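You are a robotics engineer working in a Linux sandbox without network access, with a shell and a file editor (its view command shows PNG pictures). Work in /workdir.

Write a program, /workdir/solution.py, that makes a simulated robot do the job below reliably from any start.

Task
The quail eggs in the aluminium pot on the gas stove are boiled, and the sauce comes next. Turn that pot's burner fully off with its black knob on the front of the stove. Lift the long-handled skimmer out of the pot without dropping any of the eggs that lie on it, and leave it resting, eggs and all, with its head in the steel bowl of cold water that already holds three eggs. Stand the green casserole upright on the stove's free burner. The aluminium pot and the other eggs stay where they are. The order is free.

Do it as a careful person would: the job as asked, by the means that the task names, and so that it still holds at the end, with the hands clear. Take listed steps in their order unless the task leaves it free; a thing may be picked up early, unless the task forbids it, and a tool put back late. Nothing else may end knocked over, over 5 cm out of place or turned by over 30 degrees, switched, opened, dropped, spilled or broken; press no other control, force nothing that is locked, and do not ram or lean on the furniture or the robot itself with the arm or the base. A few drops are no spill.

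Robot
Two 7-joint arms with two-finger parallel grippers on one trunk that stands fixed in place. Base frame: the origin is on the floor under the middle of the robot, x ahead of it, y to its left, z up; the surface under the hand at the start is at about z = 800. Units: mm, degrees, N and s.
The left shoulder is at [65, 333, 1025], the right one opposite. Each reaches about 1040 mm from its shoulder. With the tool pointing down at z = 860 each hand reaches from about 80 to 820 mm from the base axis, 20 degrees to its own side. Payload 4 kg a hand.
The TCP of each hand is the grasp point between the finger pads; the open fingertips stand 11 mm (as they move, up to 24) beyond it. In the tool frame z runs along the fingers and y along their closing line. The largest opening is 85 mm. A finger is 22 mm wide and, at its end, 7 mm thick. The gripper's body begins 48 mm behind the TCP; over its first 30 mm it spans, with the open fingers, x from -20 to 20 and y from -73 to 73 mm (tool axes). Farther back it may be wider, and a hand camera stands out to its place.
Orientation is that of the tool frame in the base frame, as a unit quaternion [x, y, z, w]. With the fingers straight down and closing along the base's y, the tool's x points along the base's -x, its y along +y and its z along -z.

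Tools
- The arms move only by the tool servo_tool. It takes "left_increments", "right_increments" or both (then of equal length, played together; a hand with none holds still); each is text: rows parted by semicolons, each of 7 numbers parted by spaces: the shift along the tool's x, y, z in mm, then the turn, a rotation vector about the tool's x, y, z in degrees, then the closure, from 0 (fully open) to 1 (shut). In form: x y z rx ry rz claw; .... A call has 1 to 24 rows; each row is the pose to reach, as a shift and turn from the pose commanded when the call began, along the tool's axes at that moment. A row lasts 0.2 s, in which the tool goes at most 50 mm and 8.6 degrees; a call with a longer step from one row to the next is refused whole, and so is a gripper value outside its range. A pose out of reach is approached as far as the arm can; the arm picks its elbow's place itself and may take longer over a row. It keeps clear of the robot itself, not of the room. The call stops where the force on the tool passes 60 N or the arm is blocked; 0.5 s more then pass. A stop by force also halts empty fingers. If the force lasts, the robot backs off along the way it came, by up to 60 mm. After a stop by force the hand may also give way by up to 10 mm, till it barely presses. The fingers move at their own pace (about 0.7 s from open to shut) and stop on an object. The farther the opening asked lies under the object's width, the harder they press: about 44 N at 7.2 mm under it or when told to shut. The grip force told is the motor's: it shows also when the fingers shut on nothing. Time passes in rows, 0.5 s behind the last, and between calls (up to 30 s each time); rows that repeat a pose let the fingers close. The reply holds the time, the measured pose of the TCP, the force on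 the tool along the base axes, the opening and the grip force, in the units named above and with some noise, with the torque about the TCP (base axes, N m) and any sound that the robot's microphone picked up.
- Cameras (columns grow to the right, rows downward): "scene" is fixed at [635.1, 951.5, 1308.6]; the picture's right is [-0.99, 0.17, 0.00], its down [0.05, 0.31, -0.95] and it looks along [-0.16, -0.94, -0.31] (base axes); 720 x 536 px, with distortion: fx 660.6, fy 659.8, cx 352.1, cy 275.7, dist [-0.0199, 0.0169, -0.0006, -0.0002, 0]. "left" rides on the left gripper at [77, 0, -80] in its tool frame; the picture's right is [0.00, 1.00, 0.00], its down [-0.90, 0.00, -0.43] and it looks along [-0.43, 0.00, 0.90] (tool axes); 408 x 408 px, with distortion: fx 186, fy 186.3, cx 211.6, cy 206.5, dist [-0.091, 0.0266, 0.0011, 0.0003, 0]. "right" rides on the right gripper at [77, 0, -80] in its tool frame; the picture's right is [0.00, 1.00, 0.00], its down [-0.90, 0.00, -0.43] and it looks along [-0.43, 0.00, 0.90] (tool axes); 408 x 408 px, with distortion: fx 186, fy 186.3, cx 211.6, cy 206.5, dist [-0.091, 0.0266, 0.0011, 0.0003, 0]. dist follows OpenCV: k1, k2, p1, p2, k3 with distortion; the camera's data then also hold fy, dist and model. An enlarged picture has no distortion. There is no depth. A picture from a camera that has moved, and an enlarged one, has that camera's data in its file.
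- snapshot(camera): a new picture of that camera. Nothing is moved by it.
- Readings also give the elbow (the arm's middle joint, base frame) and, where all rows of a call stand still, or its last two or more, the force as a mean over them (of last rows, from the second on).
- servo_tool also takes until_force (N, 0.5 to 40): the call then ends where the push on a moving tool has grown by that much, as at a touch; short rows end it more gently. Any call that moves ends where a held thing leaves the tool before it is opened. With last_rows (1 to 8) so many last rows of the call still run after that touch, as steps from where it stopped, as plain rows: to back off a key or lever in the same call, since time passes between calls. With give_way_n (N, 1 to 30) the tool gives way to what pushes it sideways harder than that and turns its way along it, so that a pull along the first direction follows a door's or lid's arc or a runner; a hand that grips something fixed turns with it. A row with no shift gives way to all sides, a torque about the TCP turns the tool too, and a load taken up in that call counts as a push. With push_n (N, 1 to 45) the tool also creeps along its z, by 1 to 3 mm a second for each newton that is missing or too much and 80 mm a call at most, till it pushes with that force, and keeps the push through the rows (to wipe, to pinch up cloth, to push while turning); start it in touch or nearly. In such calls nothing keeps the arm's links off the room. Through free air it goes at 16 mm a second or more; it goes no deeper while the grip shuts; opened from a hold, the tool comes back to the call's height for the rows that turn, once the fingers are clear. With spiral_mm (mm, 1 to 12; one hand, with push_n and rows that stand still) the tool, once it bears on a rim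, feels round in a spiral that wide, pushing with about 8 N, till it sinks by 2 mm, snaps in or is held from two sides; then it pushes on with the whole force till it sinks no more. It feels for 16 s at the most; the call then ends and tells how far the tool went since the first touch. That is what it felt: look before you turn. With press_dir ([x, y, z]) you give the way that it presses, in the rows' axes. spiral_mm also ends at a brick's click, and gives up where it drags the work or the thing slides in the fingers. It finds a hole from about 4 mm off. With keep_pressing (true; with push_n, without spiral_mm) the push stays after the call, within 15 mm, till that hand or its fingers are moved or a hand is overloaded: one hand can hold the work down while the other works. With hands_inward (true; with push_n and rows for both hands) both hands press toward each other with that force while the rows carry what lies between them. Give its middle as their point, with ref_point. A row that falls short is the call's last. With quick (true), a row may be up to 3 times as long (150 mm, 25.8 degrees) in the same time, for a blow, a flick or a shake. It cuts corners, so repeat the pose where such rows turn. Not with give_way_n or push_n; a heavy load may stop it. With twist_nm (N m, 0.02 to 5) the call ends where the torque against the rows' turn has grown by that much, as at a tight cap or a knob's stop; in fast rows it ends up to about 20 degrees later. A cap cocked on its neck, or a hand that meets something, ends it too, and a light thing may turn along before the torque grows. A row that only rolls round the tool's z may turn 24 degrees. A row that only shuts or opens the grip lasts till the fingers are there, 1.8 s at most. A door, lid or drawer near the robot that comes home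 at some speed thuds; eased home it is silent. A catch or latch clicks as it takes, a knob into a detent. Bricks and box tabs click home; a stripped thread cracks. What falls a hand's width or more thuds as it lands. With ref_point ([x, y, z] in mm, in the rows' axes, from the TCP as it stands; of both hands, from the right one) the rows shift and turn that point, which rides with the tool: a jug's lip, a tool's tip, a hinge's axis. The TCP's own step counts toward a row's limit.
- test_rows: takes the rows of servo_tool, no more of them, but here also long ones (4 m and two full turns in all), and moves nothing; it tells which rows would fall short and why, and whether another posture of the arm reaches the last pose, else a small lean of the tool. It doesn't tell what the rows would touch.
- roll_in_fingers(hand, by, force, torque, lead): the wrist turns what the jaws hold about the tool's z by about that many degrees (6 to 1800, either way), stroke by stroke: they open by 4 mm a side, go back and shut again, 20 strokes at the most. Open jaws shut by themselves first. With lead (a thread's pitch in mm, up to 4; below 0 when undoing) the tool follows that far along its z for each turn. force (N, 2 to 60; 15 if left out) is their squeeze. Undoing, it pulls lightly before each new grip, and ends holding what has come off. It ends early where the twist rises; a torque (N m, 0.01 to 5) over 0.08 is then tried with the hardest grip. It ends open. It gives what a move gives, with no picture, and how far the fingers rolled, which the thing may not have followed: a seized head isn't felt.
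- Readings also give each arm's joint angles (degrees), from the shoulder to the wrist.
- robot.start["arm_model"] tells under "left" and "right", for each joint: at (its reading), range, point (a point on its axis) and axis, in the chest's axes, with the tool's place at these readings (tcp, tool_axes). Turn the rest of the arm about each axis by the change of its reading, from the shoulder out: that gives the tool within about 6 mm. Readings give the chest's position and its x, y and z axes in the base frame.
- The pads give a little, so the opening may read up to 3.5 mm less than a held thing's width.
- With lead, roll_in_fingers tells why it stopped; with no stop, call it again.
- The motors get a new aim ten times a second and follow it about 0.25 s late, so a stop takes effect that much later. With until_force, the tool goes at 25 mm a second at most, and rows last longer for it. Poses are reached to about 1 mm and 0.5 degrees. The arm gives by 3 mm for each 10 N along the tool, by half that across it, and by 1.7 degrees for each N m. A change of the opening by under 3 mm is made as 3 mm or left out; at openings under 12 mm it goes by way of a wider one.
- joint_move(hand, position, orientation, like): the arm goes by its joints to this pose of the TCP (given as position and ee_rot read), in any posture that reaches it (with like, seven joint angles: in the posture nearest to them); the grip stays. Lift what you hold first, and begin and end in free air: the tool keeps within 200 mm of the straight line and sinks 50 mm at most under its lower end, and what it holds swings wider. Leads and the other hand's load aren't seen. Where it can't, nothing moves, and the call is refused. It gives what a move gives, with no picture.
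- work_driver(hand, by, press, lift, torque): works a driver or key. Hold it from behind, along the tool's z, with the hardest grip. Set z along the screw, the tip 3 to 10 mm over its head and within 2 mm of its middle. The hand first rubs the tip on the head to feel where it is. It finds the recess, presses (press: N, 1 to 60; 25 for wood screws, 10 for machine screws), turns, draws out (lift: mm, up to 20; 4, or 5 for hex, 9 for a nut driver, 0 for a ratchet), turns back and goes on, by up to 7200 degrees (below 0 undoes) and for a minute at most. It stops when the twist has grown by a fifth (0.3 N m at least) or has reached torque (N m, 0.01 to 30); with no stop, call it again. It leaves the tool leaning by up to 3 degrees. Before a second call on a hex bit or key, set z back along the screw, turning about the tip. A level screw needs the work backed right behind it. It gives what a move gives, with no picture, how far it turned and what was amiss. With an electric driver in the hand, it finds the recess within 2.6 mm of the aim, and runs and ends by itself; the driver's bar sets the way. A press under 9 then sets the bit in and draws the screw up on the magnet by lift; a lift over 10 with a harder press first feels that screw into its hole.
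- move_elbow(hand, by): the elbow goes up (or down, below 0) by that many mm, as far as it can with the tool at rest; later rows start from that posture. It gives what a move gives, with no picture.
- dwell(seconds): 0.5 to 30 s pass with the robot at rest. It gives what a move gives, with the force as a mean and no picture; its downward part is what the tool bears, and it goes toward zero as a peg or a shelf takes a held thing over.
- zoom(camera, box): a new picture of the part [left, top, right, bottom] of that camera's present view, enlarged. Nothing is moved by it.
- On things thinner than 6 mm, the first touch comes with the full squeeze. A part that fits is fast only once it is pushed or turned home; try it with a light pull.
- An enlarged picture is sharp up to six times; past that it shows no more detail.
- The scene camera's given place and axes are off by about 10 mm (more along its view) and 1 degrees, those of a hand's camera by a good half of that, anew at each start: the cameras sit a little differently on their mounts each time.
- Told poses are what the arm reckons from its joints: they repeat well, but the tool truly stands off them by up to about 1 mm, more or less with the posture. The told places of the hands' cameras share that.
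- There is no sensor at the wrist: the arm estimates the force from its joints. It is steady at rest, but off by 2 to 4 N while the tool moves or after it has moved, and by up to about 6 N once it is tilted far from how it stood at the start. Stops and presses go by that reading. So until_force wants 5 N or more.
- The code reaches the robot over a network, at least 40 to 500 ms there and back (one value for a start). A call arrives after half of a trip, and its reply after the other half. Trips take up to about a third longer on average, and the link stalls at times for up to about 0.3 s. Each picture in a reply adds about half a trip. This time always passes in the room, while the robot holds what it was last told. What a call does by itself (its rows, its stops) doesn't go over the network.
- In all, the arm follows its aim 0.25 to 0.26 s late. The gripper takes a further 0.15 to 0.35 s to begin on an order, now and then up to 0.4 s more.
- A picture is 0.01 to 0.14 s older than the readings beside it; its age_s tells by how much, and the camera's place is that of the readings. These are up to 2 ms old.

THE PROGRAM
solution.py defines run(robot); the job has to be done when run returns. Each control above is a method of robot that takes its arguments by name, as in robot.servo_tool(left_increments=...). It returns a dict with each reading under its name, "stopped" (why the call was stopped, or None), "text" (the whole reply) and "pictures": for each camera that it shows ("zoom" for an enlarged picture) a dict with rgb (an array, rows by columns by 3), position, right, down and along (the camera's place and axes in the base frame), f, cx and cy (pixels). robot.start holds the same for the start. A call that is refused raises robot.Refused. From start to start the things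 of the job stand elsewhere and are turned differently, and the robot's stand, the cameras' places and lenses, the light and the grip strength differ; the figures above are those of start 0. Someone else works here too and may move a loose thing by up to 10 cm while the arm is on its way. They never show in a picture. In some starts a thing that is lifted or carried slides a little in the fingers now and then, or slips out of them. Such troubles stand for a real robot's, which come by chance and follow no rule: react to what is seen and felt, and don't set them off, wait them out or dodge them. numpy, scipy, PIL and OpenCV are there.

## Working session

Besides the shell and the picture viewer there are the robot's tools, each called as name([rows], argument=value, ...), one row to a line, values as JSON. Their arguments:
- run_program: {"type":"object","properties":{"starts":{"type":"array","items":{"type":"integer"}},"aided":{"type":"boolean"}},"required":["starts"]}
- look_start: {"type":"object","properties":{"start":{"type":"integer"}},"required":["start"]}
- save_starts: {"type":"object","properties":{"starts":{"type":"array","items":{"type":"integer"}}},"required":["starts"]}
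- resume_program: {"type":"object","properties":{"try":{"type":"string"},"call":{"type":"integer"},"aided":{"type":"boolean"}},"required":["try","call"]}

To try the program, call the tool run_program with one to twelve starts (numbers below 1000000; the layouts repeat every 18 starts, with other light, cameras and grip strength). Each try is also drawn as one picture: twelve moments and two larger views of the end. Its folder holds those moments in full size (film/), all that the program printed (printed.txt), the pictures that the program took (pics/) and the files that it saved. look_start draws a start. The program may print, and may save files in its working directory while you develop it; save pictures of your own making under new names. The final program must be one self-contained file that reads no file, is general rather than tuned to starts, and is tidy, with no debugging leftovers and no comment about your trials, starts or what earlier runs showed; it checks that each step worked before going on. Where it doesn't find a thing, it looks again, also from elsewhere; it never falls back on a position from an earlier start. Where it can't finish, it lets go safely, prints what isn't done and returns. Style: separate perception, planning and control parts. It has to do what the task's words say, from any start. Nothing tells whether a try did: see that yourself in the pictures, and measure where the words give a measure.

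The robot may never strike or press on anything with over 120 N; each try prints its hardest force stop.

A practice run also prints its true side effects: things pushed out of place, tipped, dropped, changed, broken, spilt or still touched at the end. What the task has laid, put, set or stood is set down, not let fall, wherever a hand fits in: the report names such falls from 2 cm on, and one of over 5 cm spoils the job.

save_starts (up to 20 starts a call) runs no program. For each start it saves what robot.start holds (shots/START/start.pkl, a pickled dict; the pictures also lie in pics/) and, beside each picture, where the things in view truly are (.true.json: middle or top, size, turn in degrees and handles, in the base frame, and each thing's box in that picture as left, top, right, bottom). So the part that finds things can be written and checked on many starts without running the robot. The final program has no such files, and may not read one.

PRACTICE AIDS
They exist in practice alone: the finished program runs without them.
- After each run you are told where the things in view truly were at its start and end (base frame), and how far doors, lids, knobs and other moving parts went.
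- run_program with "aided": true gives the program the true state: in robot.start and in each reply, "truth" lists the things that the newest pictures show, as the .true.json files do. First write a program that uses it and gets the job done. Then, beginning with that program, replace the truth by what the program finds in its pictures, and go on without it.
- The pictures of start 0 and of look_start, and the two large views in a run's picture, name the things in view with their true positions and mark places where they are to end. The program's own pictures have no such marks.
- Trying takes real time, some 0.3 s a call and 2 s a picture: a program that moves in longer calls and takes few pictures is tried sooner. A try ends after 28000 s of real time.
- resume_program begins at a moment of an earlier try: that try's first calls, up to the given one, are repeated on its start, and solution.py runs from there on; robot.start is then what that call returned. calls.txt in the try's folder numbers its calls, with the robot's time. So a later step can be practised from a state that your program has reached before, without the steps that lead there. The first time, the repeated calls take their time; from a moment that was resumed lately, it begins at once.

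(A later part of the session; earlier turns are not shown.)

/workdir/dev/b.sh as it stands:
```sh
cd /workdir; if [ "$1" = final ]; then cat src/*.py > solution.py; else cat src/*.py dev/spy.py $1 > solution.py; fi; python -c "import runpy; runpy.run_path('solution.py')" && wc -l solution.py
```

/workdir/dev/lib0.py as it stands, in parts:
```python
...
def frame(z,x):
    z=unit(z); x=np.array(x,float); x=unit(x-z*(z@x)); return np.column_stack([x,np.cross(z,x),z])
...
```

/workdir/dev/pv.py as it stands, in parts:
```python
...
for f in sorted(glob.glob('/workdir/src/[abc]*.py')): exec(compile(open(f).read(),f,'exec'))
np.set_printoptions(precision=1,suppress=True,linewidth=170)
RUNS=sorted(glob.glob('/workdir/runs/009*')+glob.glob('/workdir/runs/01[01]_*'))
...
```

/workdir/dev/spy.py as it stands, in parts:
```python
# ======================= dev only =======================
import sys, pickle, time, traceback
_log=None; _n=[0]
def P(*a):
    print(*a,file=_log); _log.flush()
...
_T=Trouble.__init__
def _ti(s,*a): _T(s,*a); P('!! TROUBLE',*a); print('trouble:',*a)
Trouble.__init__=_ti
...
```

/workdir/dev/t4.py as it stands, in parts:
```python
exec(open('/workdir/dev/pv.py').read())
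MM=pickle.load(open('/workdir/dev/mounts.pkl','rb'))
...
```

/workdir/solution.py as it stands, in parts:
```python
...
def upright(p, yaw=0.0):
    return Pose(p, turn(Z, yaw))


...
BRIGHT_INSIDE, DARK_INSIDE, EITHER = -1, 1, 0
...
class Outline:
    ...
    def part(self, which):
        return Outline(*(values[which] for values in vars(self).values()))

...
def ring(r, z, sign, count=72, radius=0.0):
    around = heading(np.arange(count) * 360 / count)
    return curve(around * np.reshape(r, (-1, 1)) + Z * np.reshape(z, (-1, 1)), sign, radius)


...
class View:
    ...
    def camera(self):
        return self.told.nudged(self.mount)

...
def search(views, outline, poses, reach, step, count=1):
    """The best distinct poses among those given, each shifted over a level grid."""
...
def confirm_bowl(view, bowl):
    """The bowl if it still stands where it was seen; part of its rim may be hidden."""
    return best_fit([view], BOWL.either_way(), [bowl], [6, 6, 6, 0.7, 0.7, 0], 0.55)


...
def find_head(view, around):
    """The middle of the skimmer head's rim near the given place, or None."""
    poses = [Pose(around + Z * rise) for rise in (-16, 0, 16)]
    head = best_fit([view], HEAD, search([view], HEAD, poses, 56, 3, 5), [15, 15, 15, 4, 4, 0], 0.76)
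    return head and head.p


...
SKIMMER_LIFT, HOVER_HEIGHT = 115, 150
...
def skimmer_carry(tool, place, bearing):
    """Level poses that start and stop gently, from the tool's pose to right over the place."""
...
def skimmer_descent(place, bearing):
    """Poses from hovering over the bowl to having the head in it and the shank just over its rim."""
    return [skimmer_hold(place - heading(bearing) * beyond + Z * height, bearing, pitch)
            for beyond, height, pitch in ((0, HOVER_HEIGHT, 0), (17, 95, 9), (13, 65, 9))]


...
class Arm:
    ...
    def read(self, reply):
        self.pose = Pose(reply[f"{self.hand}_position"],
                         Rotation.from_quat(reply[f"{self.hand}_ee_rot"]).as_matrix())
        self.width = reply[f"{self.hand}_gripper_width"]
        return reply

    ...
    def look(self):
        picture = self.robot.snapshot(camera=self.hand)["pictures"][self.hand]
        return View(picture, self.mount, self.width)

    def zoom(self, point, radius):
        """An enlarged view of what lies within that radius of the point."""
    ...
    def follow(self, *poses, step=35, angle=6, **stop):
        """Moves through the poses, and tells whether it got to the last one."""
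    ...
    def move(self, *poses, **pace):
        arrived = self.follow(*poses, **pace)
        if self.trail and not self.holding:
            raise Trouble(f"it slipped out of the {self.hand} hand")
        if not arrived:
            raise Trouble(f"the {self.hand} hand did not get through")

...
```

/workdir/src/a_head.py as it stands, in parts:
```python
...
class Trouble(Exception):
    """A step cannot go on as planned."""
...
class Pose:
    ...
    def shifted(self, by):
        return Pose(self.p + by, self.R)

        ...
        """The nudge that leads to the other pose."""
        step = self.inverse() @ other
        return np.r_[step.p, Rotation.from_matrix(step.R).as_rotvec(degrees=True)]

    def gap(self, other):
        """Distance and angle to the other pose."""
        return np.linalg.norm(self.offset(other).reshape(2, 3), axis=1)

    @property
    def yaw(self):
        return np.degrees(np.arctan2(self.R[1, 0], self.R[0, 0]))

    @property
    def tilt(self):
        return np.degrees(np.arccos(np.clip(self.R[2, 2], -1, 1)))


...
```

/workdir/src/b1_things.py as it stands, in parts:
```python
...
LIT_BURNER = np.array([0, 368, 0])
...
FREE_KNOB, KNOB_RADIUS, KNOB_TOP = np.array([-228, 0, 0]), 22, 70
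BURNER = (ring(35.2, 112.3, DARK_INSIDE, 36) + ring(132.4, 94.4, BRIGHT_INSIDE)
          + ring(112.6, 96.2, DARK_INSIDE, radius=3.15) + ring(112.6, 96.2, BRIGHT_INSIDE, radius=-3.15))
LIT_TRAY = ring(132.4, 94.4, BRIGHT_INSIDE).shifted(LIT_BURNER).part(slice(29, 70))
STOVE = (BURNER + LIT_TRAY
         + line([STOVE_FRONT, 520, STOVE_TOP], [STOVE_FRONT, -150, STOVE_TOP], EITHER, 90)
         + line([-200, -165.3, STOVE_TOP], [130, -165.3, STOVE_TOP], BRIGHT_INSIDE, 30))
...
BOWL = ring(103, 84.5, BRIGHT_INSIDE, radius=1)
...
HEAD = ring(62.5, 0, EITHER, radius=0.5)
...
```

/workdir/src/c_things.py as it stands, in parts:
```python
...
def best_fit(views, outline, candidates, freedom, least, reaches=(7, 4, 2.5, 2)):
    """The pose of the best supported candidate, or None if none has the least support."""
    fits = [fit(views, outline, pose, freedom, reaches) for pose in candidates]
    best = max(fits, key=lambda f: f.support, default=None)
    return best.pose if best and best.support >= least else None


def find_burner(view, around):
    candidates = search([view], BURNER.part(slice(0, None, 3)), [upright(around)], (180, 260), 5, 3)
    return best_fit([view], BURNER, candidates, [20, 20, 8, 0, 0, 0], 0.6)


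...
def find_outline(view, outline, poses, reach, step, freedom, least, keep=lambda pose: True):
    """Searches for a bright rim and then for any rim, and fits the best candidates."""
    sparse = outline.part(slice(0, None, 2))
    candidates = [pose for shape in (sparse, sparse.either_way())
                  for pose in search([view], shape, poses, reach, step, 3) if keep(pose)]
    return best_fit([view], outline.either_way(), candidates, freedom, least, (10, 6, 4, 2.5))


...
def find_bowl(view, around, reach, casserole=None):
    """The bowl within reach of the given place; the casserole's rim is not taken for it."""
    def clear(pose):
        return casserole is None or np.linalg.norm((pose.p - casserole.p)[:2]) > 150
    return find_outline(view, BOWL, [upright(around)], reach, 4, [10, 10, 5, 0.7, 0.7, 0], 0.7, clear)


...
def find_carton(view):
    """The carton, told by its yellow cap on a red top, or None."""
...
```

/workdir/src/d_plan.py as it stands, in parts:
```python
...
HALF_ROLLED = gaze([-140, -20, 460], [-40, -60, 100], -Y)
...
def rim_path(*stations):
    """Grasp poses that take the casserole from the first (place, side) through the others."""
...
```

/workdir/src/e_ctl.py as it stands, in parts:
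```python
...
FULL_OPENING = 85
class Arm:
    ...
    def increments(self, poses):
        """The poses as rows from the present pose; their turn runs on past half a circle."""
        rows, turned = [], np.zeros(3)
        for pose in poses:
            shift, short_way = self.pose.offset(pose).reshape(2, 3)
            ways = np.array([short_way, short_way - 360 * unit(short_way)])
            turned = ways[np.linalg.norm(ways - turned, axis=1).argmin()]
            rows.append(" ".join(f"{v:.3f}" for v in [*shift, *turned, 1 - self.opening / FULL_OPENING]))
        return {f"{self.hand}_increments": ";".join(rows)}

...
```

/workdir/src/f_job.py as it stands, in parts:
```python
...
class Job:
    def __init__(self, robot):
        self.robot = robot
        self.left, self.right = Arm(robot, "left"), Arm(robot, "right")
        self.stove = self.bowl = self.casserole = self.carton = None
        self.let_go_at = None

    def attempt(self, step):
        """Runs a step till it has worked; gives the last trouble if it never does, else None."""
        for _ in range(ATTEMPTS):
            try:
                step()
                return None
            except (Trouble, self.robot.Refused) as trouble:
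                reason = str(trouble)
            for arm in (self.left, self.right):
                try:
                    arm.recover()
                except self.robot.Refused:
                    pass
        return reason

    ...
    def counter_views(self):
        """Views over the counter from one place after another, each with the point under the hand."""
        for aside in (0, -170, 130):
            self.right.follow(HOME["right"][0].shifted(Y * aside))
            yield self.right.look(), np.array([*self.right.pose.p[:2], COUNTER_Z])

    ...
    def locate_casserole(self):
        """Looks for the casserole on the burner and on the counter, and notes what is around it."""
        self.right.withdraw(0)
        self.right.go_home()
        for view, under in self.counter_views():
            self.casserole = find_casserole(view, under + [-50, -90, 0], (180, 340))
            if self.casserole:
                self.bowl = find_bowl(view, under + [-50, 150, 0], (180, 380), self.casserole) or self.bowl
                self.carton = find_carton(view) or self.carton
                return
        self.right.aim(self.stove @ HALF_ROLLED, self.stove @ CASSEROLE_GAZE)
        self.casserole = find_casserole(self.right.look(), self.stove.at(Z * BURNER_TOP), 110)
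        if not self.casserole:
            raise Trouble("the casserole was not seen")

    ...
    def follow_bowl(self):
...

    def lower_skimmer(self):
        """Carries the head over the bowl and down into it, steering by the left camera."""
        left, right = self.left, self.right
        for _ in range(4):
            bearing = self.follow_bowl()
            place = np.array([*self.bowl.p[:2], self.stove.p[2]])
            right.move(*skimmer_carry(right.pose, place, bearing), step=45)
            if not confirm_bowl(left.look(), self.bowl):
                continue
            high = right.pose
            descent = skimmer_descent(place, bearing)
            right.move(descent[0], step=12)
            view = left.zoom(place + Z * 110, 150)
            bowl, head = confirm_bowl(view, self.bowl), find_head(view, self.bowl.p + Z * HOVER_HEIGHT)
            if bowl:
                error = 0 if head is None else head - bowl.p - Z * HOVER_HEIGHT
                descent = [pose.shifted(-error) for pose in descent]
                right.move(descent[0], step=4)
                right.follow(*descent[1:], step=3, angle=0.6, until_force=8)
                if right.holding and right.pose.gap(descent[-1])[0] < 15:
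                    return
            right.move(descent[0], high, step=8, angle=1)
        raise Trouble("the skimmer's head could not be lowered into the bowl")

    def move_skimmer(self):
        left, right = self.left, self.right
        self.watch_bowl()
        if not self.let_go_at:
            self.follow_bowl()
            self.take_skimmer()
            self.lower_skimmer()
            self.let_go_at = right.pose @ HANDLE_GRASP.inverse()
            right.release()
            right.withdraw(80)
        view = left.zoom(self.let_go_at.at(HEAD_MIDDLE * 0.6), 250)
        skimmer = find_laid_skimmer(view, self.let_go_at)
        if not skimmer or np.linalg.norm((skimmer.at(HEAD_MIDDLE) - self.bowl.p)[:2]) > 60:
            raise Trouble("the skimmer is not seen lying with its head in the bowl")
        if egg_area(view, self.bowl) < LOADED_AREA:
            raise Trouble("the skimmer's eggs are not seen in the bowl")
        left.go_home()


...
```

```bash
cd /workdir; python - <<'EOF'
def sub(f,a,b):
    s=open(f).read(); assert s.count(a)==1,(f,a,s.count(a)); open(f,'w').write(s.replace(a,b))
s=open('src/f_job.py').read()
a=s.index('    def lower_skimmer'); b=s.index('    def move_skimmer')
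s=s[:a]+'''    def dip_skimmer(self, place, bearing):
        """Lowers the head into the bowl while that stays where it is; tells whether it got there."""
        left, right = self.left, self.right
        descent = skimmer_descent(place, bearing)
        right.move(descent[0], step=12)
        view = left.zoom(place + Z * 110, 150)
        bowl = confirm_bowl(view, self.bowl)
        if not bowl:
            return False
        aimed_at = bowl.p + Z * HOVER_HEIGHT
        head = find_head(view, aimed_at)
        correction = 0 if head is None else aimed_at - head
        hover, *stations = [pose.shifted(correction) for pose in descent]
        right.move(hover, step=4)
        for pose in stations:
            right.follow(pose, step=3, angle=0.6, until_force=8)
            arrived = right.holding and right.pose.gap(pose)[0] < 15
            if not arrived or not confirm_bowl(left.look(), self.bowl):
                right.move(hover, step=6, angle=1)
                return False
        return True

    def carry_skimmer(self):
        """Carries the head over the bowl and down into it, steering by the left camera."""
        right = self.right
        for _ in range(4):
            bearing = self.follow_bowl()
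            place = np.array([*self.bowl.p[:2], self.stove.p[2]])
            way = skimmer_carry(right.pose, place, bearing)
            right.move(*way, step=45)
            if confirm_bowl(self.left.look(), self.bowl) and self.dip_skimmer(place, bearing):
                return
            right.move(way[-1], step=8, angle=1)
        raise Trouble("the skimmer's head could not be lowered into the bowl")

'''+s[b:]
s=s.replace('self.lower_skimmer()','self.carry_skimmer()')
open('src/f_job.py','w').write(s)
sub('src/f_job.py','''                reason = str(trouble)
''','''                reason = str(trouble)
            print(f"Letting go and backing off: {reason}.")
''')
sub('src/a_head.py','''
    @property
    def tilt(self):
        return np.degrees(np.arccos(np.clip(self.R[2, 2], -1, 1)))
''','')
sub('dev/spy.py','import sys, pickle, time, traceback\n','import sys, pickle, time, traceback\nPose.tilt=property(lambda s: np.degrees(np.arccos(np.clip(s.R[2,2],-1,1))))\n')
sub('dev/spy.py',"; print('trouble:',*a)","")
sub('dev/pv.py','np.set_printoptions','Pose.tilt=property(lambda s: np.degrees(np.arccos(np.clip(s.R[2,2],-1,1))))\nnp.set_printoptions')
EOF
sh dev/b.sh final; python -m pyflakes solution.py; python -m pycodestyle --max-line-length=100 solution.py | head -40; awk 'length>100{print FILENAME": "FNR": "length}' src/*.py; python - <<'EOF'
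import re,ast
s=open('/workdir/solution.py').read(); t=ast.parse(s)
names=set()
for n in ast.walk(t):
    if isinstance(n,(ast.FunctionDef,ast.ClassDef)): names.add(n.name)
    if isinstance(n,ast.Name) and isinstance(n.ctx,ast.Store) and n.id.isupper(): names.add(n.id)
    if isinstance(n,ast.alias): names.add(n.asname or n.name)
print([n for n in names if len(re.findall(r'\b'+n+r'\b',s))<2])
EOF
```

```text
1105 solution.py
src/b1_things.py: 10: 105
src/c_things.py: 37: 101
src/c_things.py: 76: 102
src/c_things.py: 128: 101
src/d_plan.py: 19: 101
src/d_plan.py: 132: 104
src/d_plan.py: 158: 101
src/e_ctl.py: 48: 105
src/e_ctl.py: 112: 102
src/f_job.py: 38: 102
src/f_job.py: 47: 101
src/f_job.py: 109: 107
src/f_job.py: 216: 101
['__matmul__', '__add__']
python3.13: No module named pyflakes
python3.13: No module named pycodestyle
```

```bash
cd /workdir; awk 'length>100{print FILENAME": "FNR": "$0}' src/*.py; sed -n '/def find_casserole/,/def find_carton/p' src/c_things.py | head -8
```

```text
src/b1_things.py: 10:           + ring(112.6, 96.2, DARK_INSIDE, radius=3.15) + ring(112.6, 96.2, BRIGHT_INSIDE, radius=-3.15))
src/c_things.py: 37:     for outline, freedom, reaches in ((BURNER.part(slice(0, 108)), [20, 20, 0, 0, 0, 0], (14, 9, 6)),
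src/c_things.py: 76:     return find_outline(view, BOWL, [upright(around)], reach, 4, [10, 10, 5, 0.7, 0.7, 0], 0.7, clear)
src/c_things.py: 128:     head = best_fit([view], HEAD, search([view], HEAD, poses, 56, 3, 5), [15, 15, 15, 4, 4, 0], 0.76)
src/d_plan.py: 19: # Camera poses in the stove's frame. The wrist gets from down = X to down = -X by way of HALF_ROLLED.
src/d_plan.py: 132:     return (rim_path((place, side), (place + Z * 40, side), (place + Z * min(100, rise), side), raised),
src/d_plan.py: 158:     """Poses from hovering over the bowl to having the head in it and the shank just over its rim."""
src/e_ctl.py: 48:             rows.append(" ".join(f"{v:.3f}" for v in [*shift, *turned, 1 - self.opening / FULL_OPENING]))
src/e_ctl.py: 112:         self.follow(*(pose for pose in self.trail[::-1] if pose.gap(taken)[0] > 25), step=15, angle=4)
src/f_job.py: 38:         """Views over the counter from one place after another, each with the point under the hand."""
src/f_job.py: 47:         burners = (find_burner(view, under + [370, -100, 0]) for view, under in self.counter_views())
src/f_job.py: 109:                 self.bowl = find_bowl(view, under + [-50, 150, 0], (180, 380), self.casserole) or self.bowl
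src/f_job.py: 216:         """Lowers the head into the bowl while that stays where it is; tells whether it got there."""
def find_casserole(view, around, reach):
    """The casserole, standing at the height of the given place and within reach of it."""
    poses = [upright(around, yaw) for yaw in range(0, 180, 12)]
    return find_outline(view, CASSEROLE, poses, reach, 7, [15, 15, 1, 0, 0, 12], 0.74)


def wall_swing(view):
    """How far aside of the fingers the held casserole's green wall shows, as an angle of view."""
```

```bash
cd /workdir; python - <<'EOF'
def sub(f,a,b):
    s=open(f).read(); assert s.count(a)==1,(f,a,s.count(a)); open(f,'w').write(s.replace(a,b))
sub('src/b1_things.py','''BURNER = (ring(35.2, 112.3, DARK_INSIDE, 36) + ring(132.4, 94.4, BRIGHT_INSIDE)
          + ring(112.6, 96.2, DARK_INSIDE, radius=3.15) + ring(112.6, 96.2, BRIGHT_INSIDE, radius=-3.15))
LIT_TRAY = ring(132.4, 94.4, BRIGHT_INSIDE).shifted(LIT_BURNER).part(slice(29, 70))
STOVE = (BURNER + LIT_TRAY
''','''CAP, TRAY = ring(35.2, 112.3, DARK_INSIDE, 36), ring(132.4, 94.4, BRIGHT_INSIDE)
PAN_SUPPORT = (ring(112.6, 96.2, DARK_INSIDE, radius=3.15)
               + ring(112.6, 96.2, BRIGHT_INSIDE, radius=-3.15))
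BURNER = CAP + TRAY + PAN_SUPPORT
STOVE = (BURNER + TRAY.shifted(LIT_BURNER).part(slice(29, 70))
''')
sub('src/c_things.py','((BURNER.part(slice(0, 108)), [20','((CAP + TRAY, [20')
sub('src/c_things.py','''    return find_outline(view, BOWL, [upright(around)], reach, 4, [10, 10, 5, 0.7, 0.7, 0], 0.7, clear)
''','''
    freedom = [10, 10, 5, 0.7, 0.7, 0]
    return find_outline(view, BOWL, [upright(around)], reach, 4, freedom, 0.7, clear)
''')
sub('src/c_things.py','''    head = best_fit([view], HEAD, search([view], HEAD, poses, 56, 3, 5), [15, 15, 15, 4, 4, 0], 0.76)
''','''    candidates = search([view], HEAD, poses, 56, 3, 5)
    head = best_fit([view], HEAD, candidates, [15, 15, 15, 4, 4, 0], 0.76)
''')
sub('src/d_plan.py',"# Camera poses in the stove's frame. The wrist gets from down = X to down = -X by way of HALF_ROLLED.","# Camera poses in the stove's frame. The wrist rolls from down = X to -X by way of HALF_ROLLED.")
sub('src/d_plan.py','''    return (rim_path((place, side), (place + Z * 40, side), (place + Z * min(100, rise), side), raised),
''','''    return (rim_path(*((place + Z * z, side) for z in (0, 40, min(100, rise))), raised),
''')
sub('src/d_plan.py','Poses from hovering over the bowl to having the head in it and the shank just over its rim.','Poses from hovering over the bowl to having the head in it and the shank at its rim.')
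sub('src/e_ctl.py','''        rows, turned = [], np.zeros(3)
''','''        rows, turned, closure = [], np.zeros(3), 1 - self.opening / FULL_OPENING
''')
sub('src/e_ctl.py','''*turned, 1 - self.opening / FULL_OPENING]))''','''*turned, closure]))''')
sub('src/e_ctl.py','''        self.follow(*(pose for pose in self.trail[::-1] if pose.gap(taken)[0] > 25), step=15, angle=4)
''','''        way_back = [pose for pose in self.trail[::-1] if pose.gap(taken)[0] > 25]
        self.follow(*way_back, step=15, angle=4)
''')
sub('src/f_job.py','Views over the counter from one place after another, each with the point under the hand.','Views of the counter from one place after another, with the point under the hand.')
sub('src/f_job.py','''        burners = (find_burner(view, under + [370, -100, 0]) for view, under in self.counter_views())
        burner = next(filter(None, burners), None)
        if not burner:
''','''        for view, under in self.counter_views():
            burner = find_burner(view, under + [370, -100, 0])
            if burner:
                break
        else:
''')
sub('src/f_job.py','''                self.bowl = find_bowl(view, under + [-50, 150, 0], (180, 380), self.casserole) or self.bowl
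                self.carton = find_carton(view) or self.carton
''','''                bowl = find_bowl(view, under + [-50, 150, 0], (180, 380), self.casserole)
                self.bowl, self.carton = bowl or self.bowl, find_carton(view) or self.carton
''')
sub('src/f_job.py','Lowers the head into the bowl while that stays where it is; tells whether it got there.','Lowers the head into the bowl while that stays put; tells whether it got there.')
sub('src/f_job.py','''"""Looks for the casserole on the burner and on the counter, and notes what is around it."""''','''"""Looks for the casserole on the counter, noting what is around it, then on the burner."""''')
sub('src/f_job.py','''        self.let_go_at = None
''','''        self.let_go_at = None  # the skimmer's pose, once it has been laid in the bowl
''')
EOF
sh dev/b.sh final; awk 'length>100{print FILENAME": "FNR": "$0}' src/*.py; python - <<'EOF'
import re
L=open('/workdir/solution.py').read().split('\n')
for i,l in enumerate(L):
    if l.startswith('# ----') and not L[i-1].startswith('#'):
        k=0
        while L[i-1-k]=='':k+=1
        print(i+1,k,L[i+1])
EOF
cp solution.py dev/final_v1.py
```

```text
1112 solution.py
19 2 # Geometry
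91 2 # Models of the things: their sizes and the edges that a camera sees on them
192 2 # Perception: pictures, outline search and outline fitting
367 2 # Perception: the things of the job
521 2 # Planning: where the cameras and the hands go
695 2 # Control: one arm with its gripper and its camera
832 2 # The job
```

run_program(starts=[101,104,105,106,107,111,110,117,118,120,121,131])

```text
start 101: the program ran to its end; ended at 204 s after 99 calls; force stops 0; side effects: none; picture: runs/022_start101/film.png
truly, at the start (base frame, mm): left burner knob middle [539.0, 250.0, 851.0], turned to 100.0 degrees (shut 0.0, open 160.0); skimmer middle [735.0, 163.0, 1042.0], turned -121.0 degrees; steel bowl middle [418.0, 305.0, 843.0], turned -7.0 degrees; green casserole middle [316.0, -153.0, 865.0], turned 102.0 degrees; right burner top [765.0, -118.0, 928.0], turned -90.0 degrees; right burner knob middle [539.0, -118.0, 851.0], turned to 0.0 degrees (shut 0.0, open 160.0); lid middle [510.0, -350.0, 931.0], turned -100.0 degrees; burner cap middle [765.0, -118.0, 908.0], turned -90.0 degrees; pan support middle [772.0, -128.0, 910.0], turned -54.0 degrees; gas stove middle [736.0, 60.0, 855.0], turned -90.0 degrees; single cream carton middle [510.0, -350.0, 866.0], turned -100.0 degrees; aluminium pot middle [765.0, 250.0, 984.0], turned -90.0 degrees
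truly, at the end (base frame, mm): left burner knob middle [539.0, 250.0, 851.0], turned to 0.0 degrees (shut 0.0, open 160.0); skimmer middle [402.0, 205.0, 897.0], turned -92.0 degrees; steel bowl middle [402.0, 308.0, 843.0], turned -8.0 degrees; green casserole middle [764.0, -121.0, 993.0], turned -90.0 degrees; quail egg middle [403.0, 358.0, 857.0], turned 70.0 degrees; quail egg middle [376.0, 350.0, 862.0], turned 74.0 degrees; quail egg middle [431.0, 349.0, 856.0], turned -10.0 degrees; quail egg middle [395.0, 330.0, 850.0], turned -20.0 degrees; quail egg middle [436.0, 324.0, 852.0], turned 141.0 degrees; quail egg middle [368.0, 320.0, 856.0], turned 86.0 degrees; right burner knob middle [539.0, -118.0, 851.0], turned to 0.0 degrees (shut 0.0, open 160.0); quail egg middle [421.0, 299.0, 848.0], turned -132.0 degrees; quail egg middle [391.0, 304.0, 846.0], turned 149.0 degrees; lid middle [510.0, -350.0, 931.0], turned -100.0 degrees
truly, parts that move: left burner knob turns from 0 (shut) to 160 (open) degrees: 100 at the start, 0 to 100 on the way, 0 at the end; right burner knob turns from 0 (shut) to 160 (open) degrees: 0 at the start, 0 to 0 on the way, 0 at the end; top counter unit drawer slides from 0 (shut) to 475 (open) mm: 0 at the start, 0 to 0 on the way, 0 at the end; second counter unit drawer slides from 0 (shut) to 475 (open) mm: 0 at the start, 0 to 0 on the way, 0 at the end
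Done: turning the burner off.
Done: standing the casserole on the free burner.
Done: laying the skimmer in the bowl.

start 104: the program ran to its end; ended at 194 s after 96 calls; force stops 0; side effects: none; picture: runs/022_start104/film.png
truly, at the start (base frame, mm): left burner knob middle [539.0, 250.0, 851.0], turned to 100.0 degrees (shut 0.0, open 160.0); skimmer middle [735.0, 163.0, 1042.0], turned -121.0 degrees; steel bowl middle [314.0, 266.0, 843.0], turned 138.0 degrees; green casserole middle [332.0, -255.0, 865.0], turned 89.0 degrees; right burner top [765.0, -118.0, 928.0], turned -90.0 degrees; right burner knob middle [539.0, -118.0, 851.0], turned to 0.0 degrees (shut 0.0, open 160.0); lid middle [510.0, -350.0, 931.0], turned -100.0 degrees; quail egg middle [758.0, 272.0, 981.0], turned 59.0 degrees; aluminium pot middle [765.0, 250.0, 984.0], turned -90.0 degrees; quail egg middle [772.0, 246.0, 975.0], turned 122.0 degrees; quail egg middle [777.0, 297.0, 985.0], turned 59.0 degrees; single cream carton middle [510.0, -350.0, 866.0], turned -100.0 degrees; quail egg middle [787.0, 270.0, 975.0], turned -60.0 degrees; quail egg middle [795.0, 227.0, 979.0], turned -162.0 degrees; pan support middle [765.0, 237.0, 910.0], turned -90.0 degrees
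truly, at the end (base frame, mm): left burner knob middle [539.0, 250.0, 851.0], turned to 0.0 degrees (shut 0.0, open 160.0); skimmer middle [328.0, 164.0, 897.0], turned -83.0 degrees; steel bowl middle [314.0, 266.0, 843.0], turned 138.0 degrees; green casserole middle [768.0, -121.0, 993.0], turned -90.0 degrees; quail egg middle [332.0, 311.0, 856.0], turned -9.0 degrees; right burner knob middle [539.0, -118.0, 851.0], turned to 0.0 degrees (shut 0.0, open 160.0); quail egg middle [303.0, 317.0, 857.0], turned 73.0 degrees; quail egg middle [342.0, 287.0, 851.0], turned 145.0 degrees; quail egg middle [278.0, 304.0, 863.0], turned 89.0 degrees; quail egg middle [300.0, 287.0, 850.0], turned -22.0 degrees; lid middle [510.0, -350.0, 931.0], turned -100.0 degrees; quail egg middle [331.0, 260.0, 848.0], turned -122.0 degrees; quail egg middle [276.0, 273.0, 855.0], turned 94.0 degrees; quail egg middle [301.0, 261.0, 846.0], turned 158.0 degrees
truly, parts that move: left burner knob turns from 0 (shut) to 160 (open) degrees: 100 at the start, 0 to 100 on the way, 0 at the end; right burner knob turns from 0 (shut) to 160 (open) degrees: 0 at the start, 0 to 0 on the way, 0 at the end
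Done: turning the burner off.
Done: standing the casserole on the free burner.
Done: laying the skimmer in the bowl.

start 105: the program ran to its end; ended at 194 s after 92 calls; force stops 0; side effects: none; picture: runs/022_start105/film.png
truly, at the start (base frame, mm): left burner knob middle [539.0, 150.0, 851.0], turned to 100.0 degrees (shut 0.0, open 160.0); skimmer middle [735.0, 63.0, 1042.0], turned -121.0 degrees; steel bowl middle [321.0, 250.0, 843.0], turned 10.0 degrees; green casserole middle [365.0, -107.0, 865.0], turned 93.0 degrees; right burner top [765.0, -218.0, 928.0], turned -90.0 degrees; right burner knob middle [539.0, -218.0, 851.0], turned to 0.0 degrees (shut 0.0, open 160.0); lid middle [510.0, -450.0, 931.0], turned -100.0 degrees; single cream carton middle [510.0, -450.0, 866.0], turned -100.0 degrees; burner cap middle [765.0, -218.0, 908.0], turned -90.0 degrees; pan support middle [772.0, -228.0, 910.0], turned -54.0 degrees; gas stove middle [736.0, -40.0, 855.0], turned -90.0 degrees
truly, at the end (base frame, mm): left burner knob middle [539.0, 150.0, 851.0], turned to 0.0 degrees (shut 0.0, open 160.0); skimmer middle [331.0, 162.0, 892.0], turned -86.0 degrees; steel bowl middle [321.0, 250.0, 843.0], turned 10.0 degrees; green casserole middle [768.0, -215.0, 993.0], turned -93.0 degrees; quail egg middle [348.0, 310.0, 859.0], turned -11.0 degrees; quail egg middle [319.0, 317.0, 858.0], turned 71.0 degrees; quail egg middle [356.0, 286.0, 853.0], turned 141.0 degrees; quail egg middle [293.0, 306.0, 861.0], turned 80.0 degrees; right burner knob middle [539.0, -218.0, 851.0], turned to 0.0 degrees (shut 0.0, open 160.0); quail egg middle [314.0, 288.0, 849.0], turned -23.0 degrees; quail egg middle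 [344.0, 260.0, 848.0], turned -126.0 degrees; quail egg middle [289.0, 276.0, 853.0], turned 92.0 degrees; quail egg middle [314.0, 263.0, 844.0], turned 152.0 degrees
truly, parts that move: left burner knob turns from 0 (shut) to 160 (open) degrees: 100 at the start, -0 to 100 on the way, 0 at the end; right burner knob turns from 0 (shut) to 160 (open) degrees: 0 at the start, 0 to 0 on the way, 0 at the end; top counter unit drawer slides from 0 (shut) to 475 (open) mm: 0 at the start, 0 to 0 on the way, 0 at the end; second counter unit drawer slides from 0 (shut) to 475 (open) mm: 0 at the start, 0 to 0 on the way, 0 at the end
Done: turning the burner off.
Done: standing the casserole on the free burner.
Done: laying the skimmer in the bowl.

start 106: the program ran to its end; ended at 215 s after 93 calls; force stops 0; side effects: none; picture: runs/022_start106/film.png
truly, at the start (base frame, mm): left burner knob middle [539.0, 200.0, 851.0], turned to 100.0 degrees (shut 0.0, open 160.0); skimmer middle [735.0, 113.0, 1042.0], turned -121.0 degrees; steel bowl middle [315.0, 22.0, 843.0], turned 55.0 degrees; green casserole middle [299.0, -312.0, 865.0], turned 92.0 degrees; right burner top [765.0, -168.0, 928.0], turned -90.0 degrees; right burner knob middle [539.0, -168.0, 851.0], turned to 0.0 degrees (shut 0.0, open 160.0); lid middle [510.0, -400.0, 931.0], turned -100.0 degrees; single cream carton middle [510.0, -400.0, 866.0], turned -100.0 degrees
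truly, at the end (base frame, mm): left burner knob middle [539.0, 200.0, 851.0], turned to 0.0 degrees (shut 0.0, open 160.0); skimmer middle [330.0, -78.0, 897.0], turned -80.0 degrees; steel bowl middle [315.0, 22.0, 843.0], turned 55.0 degrees; green casserole middle [768.0, -174.0, 993.0], turned -90.0 degrees; lid middle [510.0, -400.0, 931.0], turned -100.0 degrees; single cream carton middle [510.0, -400.0, 866.0], turned -100.0 degrees; right burner knob middle [539.0, -168.0, 851.0], turned to 0.0 degrees (shut 0.0, open 160.0)
truly, parts that move: left burner knob turns from 0 (shut) to 160 (open) degrees: 100 at the start, -0 to 100 on the way, 0 at the end; right burner knob turns from 0 (shut) to 160 (open) degrees: 0 at the start, 0 to 0 on the way, 0 at the end; top counter unit drawer slides from 0 (shut) to 475 (open) mm: 0 at the start, 0 to 0 on the way, 0 at the end
Done: turning the burner off.
Done: standing the casserole on the free burner.
Done: laying the skimmer in the bowl.

start 107: the program ran to its end; ended at 194 s after 92 calls; force stops 0; side effects: none; picture: runs/022_start107/film.png
truly, at the start (base frame, mm): left burner knob middle [539.0, 150.0, 851.0], turned to 100.0 degrees (shut 0.0, open 160.0); skimmer middle [735.0, 63.0, 1042.0], turned -121.0 degrees; steel bowl middle [358.0, 129.0, 843.0], turned 178.0 degrees; green casserole middle [340.0, -206.0, 865.0], turned -70.0 degrees; right burner top [765.0, -218.0, 928.0], turned -90.0 degrees; right burner knob middle [539.0, -218.0, 851.0], turned to 0.0 degrees (shut 0.0, open 160.0); lid middle [510.0, -450.0, 931.0], turned -100.0 degrees; burner cap middle [765.0, -218.0, 908.0], turned -90.0 degrees; pan support middle [772.0, -228.0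, 910.0], turned -54.0 degrees; single cream carton middle [510.0, -450.0, 866.0], turned -100.0 degrees; gas stove middle [736.0, -40.0, 855.0], turned -90.0 degrees
truly, at the end (base frame, mm): left burner knob middle [539.0, 150.0, 851.0], turned to 0.0 degrees (shut 0.0, open 160.0); skimmer middle [364.0, 25.0, 898.0], turned -88.0 degrees; steel bowl middle [358.0, 129.0, 843.0], turned 178.0 degrees; green casserole middle [766.0, -221.0, 993.0], turned 90.0 degrees; right burner knob middle [539.0, -218.0, 851.0], turned to 0.0 degrees (shut 0.0, open 160.0); lid middle [510.0, -450.0, 931.0], turned -100.0 degrees; single cream carton middle [510.0, -450.0, 866.0], turned -100.0 degrees; quail egg middle [352.0, 180.0, 859.0], turned 71.0 degrees; quail egg middle [380.0, 171.0, 857.0], turned -12.0 degrees
truly, parts that move: left burner knob turns from 0 (shut) to 160 (open) degrees: 100 at the start, -0 to 100 on the way, 0 at the end; right burner knob turns from 0 (shut) to 160 (open) degrees: 0 at the start, 0 to 0 on the way, 0 at the end
Done: turning the burner off.
Done: standing the casserole on the free burner.
Done: laying the skimmer in the bowl.

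start 111: the program ran to its end; ended at 200 s after 100 calls; force stops 0; side effects: none; picture: runs/022_start111/film.png
truly, at the start (base frame, mm): left burner knob middle [539.0, 250.0, 851.0], turned to 100.0 degrees (shut 0.0, open 160.0); skimmer middle [735.0, 163.0, 1042.0], turned -121.0 degrees; steel bowl middle [374.0, 371.0, 843.0], turned 180.0 degrees; green casserole middle [339.0, -126.0, 865.0], turned -83.0 degrees; right burner top [765.0, -118.0, 928.0], turned -90.0 degrees; right burner knob middle [539.0, -118.0, 851.0], turned to 0.0 degrees (shut 0.0, open 160.0); quail egg middle [758.0, 272.0, 981.0], turned 59.0 degrees; aluminium pot middle [765.0, 250.0, 984.0], turned -90.0 degrees; quail egg middle [777.0, 297.0, 985.0], turned 59.0 degrees; quail egg middle [772.0, 246.0, 975.0], turned 122.0 degrees; quail egg middle [787.0, 270.0, 975.0], turned -60.0 degrees; burner cap middle [765.0, -118.0, 908.0], turned -90.0 degrees; pan support middle [772.0, -128.0, 910.0], turned -54.0 degrees; lid middle [510.0, -350.0, 931.0], turned -100.0 degrees; quail egg middle [795.0, 227.0, 979.0], turned -162.0 degrees; gas stove middle [736.0, 60.0, 855.0], turned -90.0 degrees
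truly, at the end (base frame, mm): left burner knob middle [539.0, 250.0, 851.0], turned to 0.0 degrees (shut 0.0, open 160.0); skimmer middle [376.0, 269.0, 897.0], turned -90.0 degrees; steel bowl middle [374.0, 371.0, 843.0], turned 180.0 degrees; green casserole middle [768.0, -122.0, 993.0], turned 77.0 degrees; quail egg middle [399.0, 415.0, 858.0], turned -9.0 degrees; quail egg middle [371.0, 423.0, 858.0], turned 72.0 degrees; quail egg middle [345.0, 414.0, 864.0], turned 72.0 degrees; quail egg middle [405.0, 390.0, 852.0], turned 143.0 degrees; quail egg middle [368.0, 393.0, 850.0], turned -14.0 degrees; quail egg middle [337.0, 384.0, 857.0], turned 88.0 degrees; quail egg middle [390.0, 365.0, 848.0], turned -127.0 degrees; quail egg middle [361.0, 369.0, 847.0], turned 151.0 degrees; right burner knob middle [539.0, -118.0, 851.0], turned to 0.0 degrees (shut 0.0, open 160.0)
truly, parts that move: left burner knob turns from 0 (shut) to 160 (open) degrees: 100 at the start, -0 to 100 on the way, 0 at the end; right burner knob turns from 0 (shut) to 160 (open) degrees: 0 at the start, 0 to 0 on the way, 0 at the end
Done: turning the burner off.
Done: standing the casserole on the free burner.
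Done: laying the skimmer in the bowl.

start 110: the program ran to its end; ended at 192 s after 93 calls; force stops 0; side effects: none; picture: runs/022_start110/film.png
truly, at the start (base frame, mm): left burner knob middle [589.0, 150.0, 851.0], turned to 100.0 degrees (shut 0.0, open 160.0); skimmer middle [785.0, 63.0, 1042.0], turned -121.0 degrees; steel bowl middle [403.0, 271.0, 843.0], turned -93.0 degrees; green casserole middle [382.0, -185.0, 865.0], turned -3.0 degrees; right burner top [815.0, -218.0, 928.0], turned -90.0 degrees; right burner knob middle [589.0, -218.0, 851.0], turned to 0.0 degrees (shut 0.0, open 160.0); lid middle [560.0, -450.0, 931.0], turned -100.0 degrees; single cream carton middle [560.0, -450.0, 866.0], turned -100.0 degrees
truly, at the end (base frame, mm): left burner knob middle [589.0, 150.0, 851.0], turned to 0.1 degrees (shut 0.0, open 160.0); skimmer middle [401.0, 168.0, 897.0], turned -90.0 degrees; steel bowl middle [403.0, 271.0, 843.0], turned -93.0 degrees; green casserole middle [817.0, -215.0, 993.0], turned -94.0 degrees; quail egg middle [398.0, 322.0, 856.0], turned 62.0 degrees; quail egg middle [425.0, 312.0, 856.0], turned -12.0 degrees; quail egg middle [371.0, 313.0, 860.0], turned 76.0 degrees; quail egg middle [433.0, 288.0, 852.0], turned 139.0 degrees; quail egg middle [391.0, 294.0, 848.0], turned -24.0 degrees; quail egg middle [365.0, 282.0, 852.0], turned 86.0 degrees; quail egg middle [419.0, 262.0, 848.0], turned -128.0 degrees; quail egg middle [389.0, 267.0, 844.0], turned 150.0 degrees; right burner knob middle [589.0, -218.0, 851.0], turned to 0.0 degrees (shut 0.0, open 160.0)
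truly, parts that move: left burner knob turns from 0 (shut) to 160 (open) degrees: 100 at the start, -0 to 100 on the way, 0.1 at the end; right burner knob turns from 0 (shut) to 160 (open) degrees: 0 at the start, 0 to 0 on the way, 0 at the end
Done: turning the burner off.
Done: standing the casserole on the free burner.
Done: laying the skimmer in the bowl.

start 117: the program ran to its end; ended at 178 s after 92 calls; force stops 0; side effects: quail egg was pushed out of place; quail egg was pushed out of place; picture: runs/022_start117/film.png
truly, at the start (base frame, mm): left burner knob middle [539.0, 200.0, 851.0], turned to 100.0 degrees (shut 0.0, open 160.0); skimmer middle [735.0, 113.0, 1042.0], turned -121.0 degrees; steel bowl middle [376.0, 101.0, 843.0], turned 19.0 degrees; green casserole middle [380.0, -220.0, 865.0], turned -90.0 degrees; right burner top [765.0, -168.0, 928.0], turned -90.0 degrees; right burner knob middle [539.0, -168.0, 851.0], turned to 0.0 degrees (shut 0.0, open 160.0); lid middle [510.0, -400.0, 931.0], turned -100.0 degrees; single cream carton middle [510.0, -400.0, 866.0], turned -100.0 degrees; burner cap middle [765.0, -168.0, 908.0], turned -90.0 degrees; pan support middle [772.0, -178.0, 910.0], turned -54.0 degrees
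truly, at the end (base frame, mm): left burner knob middle [539.0, 200.0, 851.0], turned to 0.0 degrees (shut 0.0, open 160.0); skimmer middle [384.0, 5.0, 895.0], turned -82.0 degrees; steel bowl middle [376.0, 101.0, 843.0], turned 19.0 degrees; green casserole middle [769.0, -176.0, 993.0], turned 110.0 degrees; lid middle [510.0, -400.0, 931.0], turned -100.0 degrees; right burner knob middle [539.0, -168.0, 851.0], turned to 0.0 degrees (shut 0.0, open 160.0); single cream carton middle [510.0, -400.0, 866.0], turned -100.0 degrees
truly, parts that move: left burner knob turns from 0 (shut) to 160 (open) degrees: 100 at the start, -0 to 100 on the way, 0 at the end; right burner knob turns from 0 (shut) to 160 (open) degrees: 0 at the start, 0 to 0 on the way, 0 at the end
Done: turning the burner off.
Done: standing the casserole on the free burner.
Done: laying the skimmer in the bowl.

start 118: the program ran to its end; ended at 176 s after 93 calls; force stops 0; side effects: none; picture: runs/022_start118/film.png
truly, at the start (base frame, mm): left burner knob middle [589.0, 150.0, 851.0], turned to 100.0 degrees (shut 0.0, open 160.0); skimmer middle [785.0, 63.0, 1042.0], turned -121.0 degrees; steel bowl middle [422.0, 190.0, 843.0], turned 108.0 degrees; green casserole middle [412.0, -176.0, 865.0], turned 179.0 degrees; right burner top [815.0, -218.0, 928.0], turned -90.0 degrees; right burner knob middle [589.0, -218.0, 851.0], turned to 0.0 degrees (shut 0.0, open 160.0); lid middle [560.0, -450.0, 931.0], turned -100.0 degrees
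truly, at the end (base frame, mm): left burner knob middle [589.0, 150.0, 851.0], turned to 0.0 degrees (shut 0.0, open 160.0); skimmer middle [419.0, 88.0, 897.0], turned -91.0 degrees; steel bowl middle [422.0, 190.0, 843.0], turned 108.0 degrees; green casserole middle [816.0, -215.0, 993.0], turned 90.0 degrees; right burner knob middle [589.0, -218.0, 851.0], turned to 0.0 degrees (shut 0.0, open 160.0); quail egg middle [421.0, 243.0, 858.0], turned 68.0 degrees; quail egg middle [394.0, 234.0, 861.0], turned 72.0 degrees; quail egg middle [448.0, 232.0, 858.0], turned -17.0 degrees; lid middle [560.0, -450.0, 931.0], turned -100.0 degrees; quail egg middle [414.0, 213.0, 849.0], turned -33.0 degrees; quail egg middle [455.0, 208.0, 853.0], turned 135.0 degrees; quail egg middle [388.0, 204.0, 853.0], turned 83.0 degrees; quail egg middle [411.0, 188.0, 845.0], turned 144.0 degrees; quail egg middle [440.0, 183.0, 849.0], turned -127.0 degrees
truly, parts that move: left burner knob turns from 0 (shut) to 160 (open) degrees: 100 at the start, -0 to 100 on the way, 0 at the end; right burner knob turns from 0 (shut) to 160 (open) degrees: 0 at the start, 0 to 0 on the way, 0 at the end; top counter unit drawer slides from 0 (shut) to 475 (open) mm: 0 at the start, 0 to 0 on the way, 0 at the end
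Done: turning the burner off.
Done: standing the casserole on the free burner.
Done: laying the skimmer in the bowl.

start 120: the program ran to its end; ended at 221 s after 92 calls; force stops 0; side effects: none; picture: runs/022_start120/film.png
truly, at the start (base frame, mm): left burner knob middle [539.0, 200.0, 851.0], turned to 100.0 degrees (shut 0.0, open 160.0); skimmer middle [735.0, 113.0, 1042.0], turned -121.0 degrees; steel bowl middle [413.0, 337.0, 843.0], turned -98.0 degrees; green casserole middle [328.0, -76.0, 865.0], turned 107.0 degrees; right burner top [765.0, -168.0, 928.0], turned -90.0 degrees; right burner knob middle [539.0, -168.0, 851.0], turned to 0.0 degrees (shut 0.0, open 160.0); lid middle [510.0, -400.0, 931.0], turned -100.0 degrees
truly, at the end (base frame, mm): left burner knob middle [539.0, 200.0, 851.0], turned to 0.0 degrees (shut 0.0, open 160.0); skimmer middle [411.0, 235.0, 896.0], turned -90.0 degrees; steel bowl middle [413.0, 337.0, 843.0], turned -98.0 degrees; green casserole middle [765.0, -172.0, 993.0], turned -90.0 degrees; quail egg middle [408.0, 389.0, 856.0], turned 73.0 degrees; quail egg middle [437.0, 381.0, 857.0], turned -9.0 degrees; quail egg middle [382.0, 380.0, 858.0], turned 62.0 degrees; quail egg middle [444.0, 356.0, 853.0], turned 138.0 degrees; quail egg middle [407.0, 359.0, 847.0], turned -18.0 degrees; quail egg middle [375.0, 349.0, 852.0], turned 89.0 degrees; quail egg middle [429.0, 331.0, 848.0], turned -128.0 degrees; quail egg middle [400.0, 335.0, 844.0], turned 151.0 degrees; right burner knob middle [539.0, -168.0, 851.0], turned to 0.0 degrees (shut 0.0, open 160.0)
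truly, parts that move: left burner knob turns from 0 (shut) to 160 (open) degrees: 100 at the start, -0 to 100 on the way, 0 at the end; right burner knob turns from 0 (shut) to 160 (open) degrees: 0 at the start, 0 to 0 on the way, 0 at the end
Done: turning the burner off.
Done: standing the casserole on the free burner.
Done: laying the skimmer in the bowl.

start 121: the program ran to its end; ended at 205 s after 92 calls; force stops 0; side effects: none; picture: runs/022_start121/film.png
truly, at the start (base frame, mm): left burner knob middle [539.0, 200.0, 851.0], turned to 100.0 degrees (shut 0.0, open 160.0); skimmer middle [735.0, 113.0, 1042.0], turned -121.0 degrees; steel bowl middle [357.0, 143.0, 843.0], turned 123.0 degrees; green casserole middle [380.0, -220.0, 865.0], turned -90.0 degrees; right burner top [765.0, -168.0, 928.0], turned -90.0 degrees; right burner knob middle [539.0, -168.0, 851.0], turned to 0.0 degrees (shut 0.0, open 160.0); lid middle [510.0, -400.0, 931.0], turned -100.0 degrees; single cream carton middle [510.0, -400.0, 866.0], turned -100.0 degrees
truly, at the end (base frame, mm): left burner knob middle [539.0, 200.0, 851.0], turned to 0.0 degrees (shut 0.0, open 160.0); skimmer middle [364.0, 40.0, 897.0], turned -88.0 degrees; steel bowl middle [357.0, 143.0, 843.0], turned 123.0 degrees; green casserole middle [768.0, -176.0, 993.0], turned 110.0 degrees; lid middle [510.0, -400.0, 931.0], turned -100.0 degrees; right burner knob middle [539.0, -168.0, 851.0], turned to 0.0 degrees (shut 0.0, open 160.0); single cream carton middle [510.0, -400.0, 866.0], turned -100.0 degrees; quail egg middle [353.0, 193.0, 855.0], turned 75.0 degrees; quail egg middle [382.0, 186.0, 855.0], turned -5.0 degrees; quail egg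 middle [327.0, 184.0, 860.0], turned 80.0 degrees
truly, parts that move: left burner knob turns from 0 (shut) to 160 (open) degrees: 100 at the start, -0 to 100 on the way, 0 at the end; right burner knob turns from 0 (shut) to 160 (open) degrees: 0 at the start, 0 to 0 on the way, 0 at the end
Done: turning the burner off.
Done: standing the casserole on the free burner.
Done: laying the skimmer in the bowl.

start 131: the program ran to its end; ended at 175 s after 92 calls; force stops 0; side effects: none; picture: runs/022_start131/film.png
truly, at the start (base frame, mm): left burner knob middle [589.0, 200.0, 851.0], turned to 100.0 degrees (shut 0.0, open 160.0); skimmer middle [785.0, 113.0, 1042.0], turned -121.0 degrees; steel bowl middle [408.0, 340.0, 843.0], turned -115.0 degrees; green casserole middle [372.0, -154.0, 865.0], turned -80.0 degrees; right burner top [815.0, -168.0, 928.0], turned -90.0 degrees; right burner knob middle [589.0, -168.0, 851.0], turned to 0.0 degrees (shut 0.0, open 160.0); lid middle [560.0, -400.0, 931.0], turned -100.0 degrees
truly, at the end (base frame, mm): left burner knob middle [589.0, 200.0, 851.0], turned to 0.0 degrees (shut 0.0, open 160.0); skimmer middle [406.0, 237.0, 897.0], turned -92.0 degrees; steel bowl middle [408.0, 340.0, 843.0], turned -115.0 degrees; green casserole middle [814.0, -168.0, 993.0], turned 90.0 degrees; quail egg middle [381.0, 383.0, 860.0], turned 74.0 degrees; quail egg middle [408.0, 390.0, 856.0], turned 69.0 degrees; quail egg middle [436.0, 381.0, 856.0], turned -12.0 degrees; quail egg middle [442.0, 356.0, 851.0], turned 137.0 degrees; quail egg middle [400.0, 362.0, 849.0], turned -22.0 degrees; quail egg middle [373.0, 352.0, 854.0], turned 86.0 degrees; quail egg middle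 [426.0, 331.0, 847.0], turned -133.0 degrees; quail egg middle [396.0, 337.0, 845.0], turned 149.0 degrees; right burner knob middle [589.0, -168.0, 851.0], turned to 0.0 degrees (shut 0.0, open 160.0)
truly, parts that move: left burner knob turns from 0 (shut) to 160 (open) degrees: 100 at the start, -0 to 100 on the way, 0 at the end; right burner knob turns from 0 (shut) to 160 (open) degrees: 0 at the start, 0 to 0 on the way, 0 at the end; top counter unit drawer slides from 0 (shut) to 475 (open) mm: 0 at the start, 0 to 0 on the way, 0 at the end; second counter unit drawer slides from 0 (shut) to 475 (open) mm: 0 at the start, 0 to 0 on the way, 0 at the end
Done: turning the burner off.
Done: standing the casserole on the free burner.
Done: laying the skimmer in the bowl.
```

```bash
cd /workdir; ls runs/022_start117/pics | tail -22 | tr '\n' ' '; tail -28 runs/022_start117/calls.txt | cut -c1-170
```

```text
072_left.json 072_left.png 074_left.json 074_left.png 079_zoom.json 079_zoom.png 082_zoom.json 082_zoom.png 085_zoom.json 085_zoom.png 094_left.json 094_left.png 097_left.json 097_left.png 099_zoom.json 099_zoom.png 104_left.json 104_left.png 106_left.json 106_left.png 113_zoom.json 113_zoom.png 65 126.6 s servo_tool
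66 127.5 s move_elbow
67 127.6 s zoom
68 130.3 s servo_tool
69 133.2 s servo_tool
70 134.6 s servo_tool
71 136.8 s servo_tool
72 138.7 s servo_tool
73 141.7 s servo_tool
74 141.8 s snapshot
75 148.2 s servo_tool
76 148.3 s snapshot
77 151.9 s servo_tool
78 152.0 s zoom
79 153.8 s servo_tool
80 159.1 s servo_tool
81 161.5 s servo_tool
82 161.6 s snapshot
83 164.4 s servo_tool
84 164.5 s snapshot
85 165.7 s servo_tool
86 166.9 s servo_tool
87 168.1 s servo_tool
88 170.1 s servo_tool
89 172.8 s servo_tool
90 172.8 s zoom
91 176.8 s joint_move
92 177.6 s servo_tool
```

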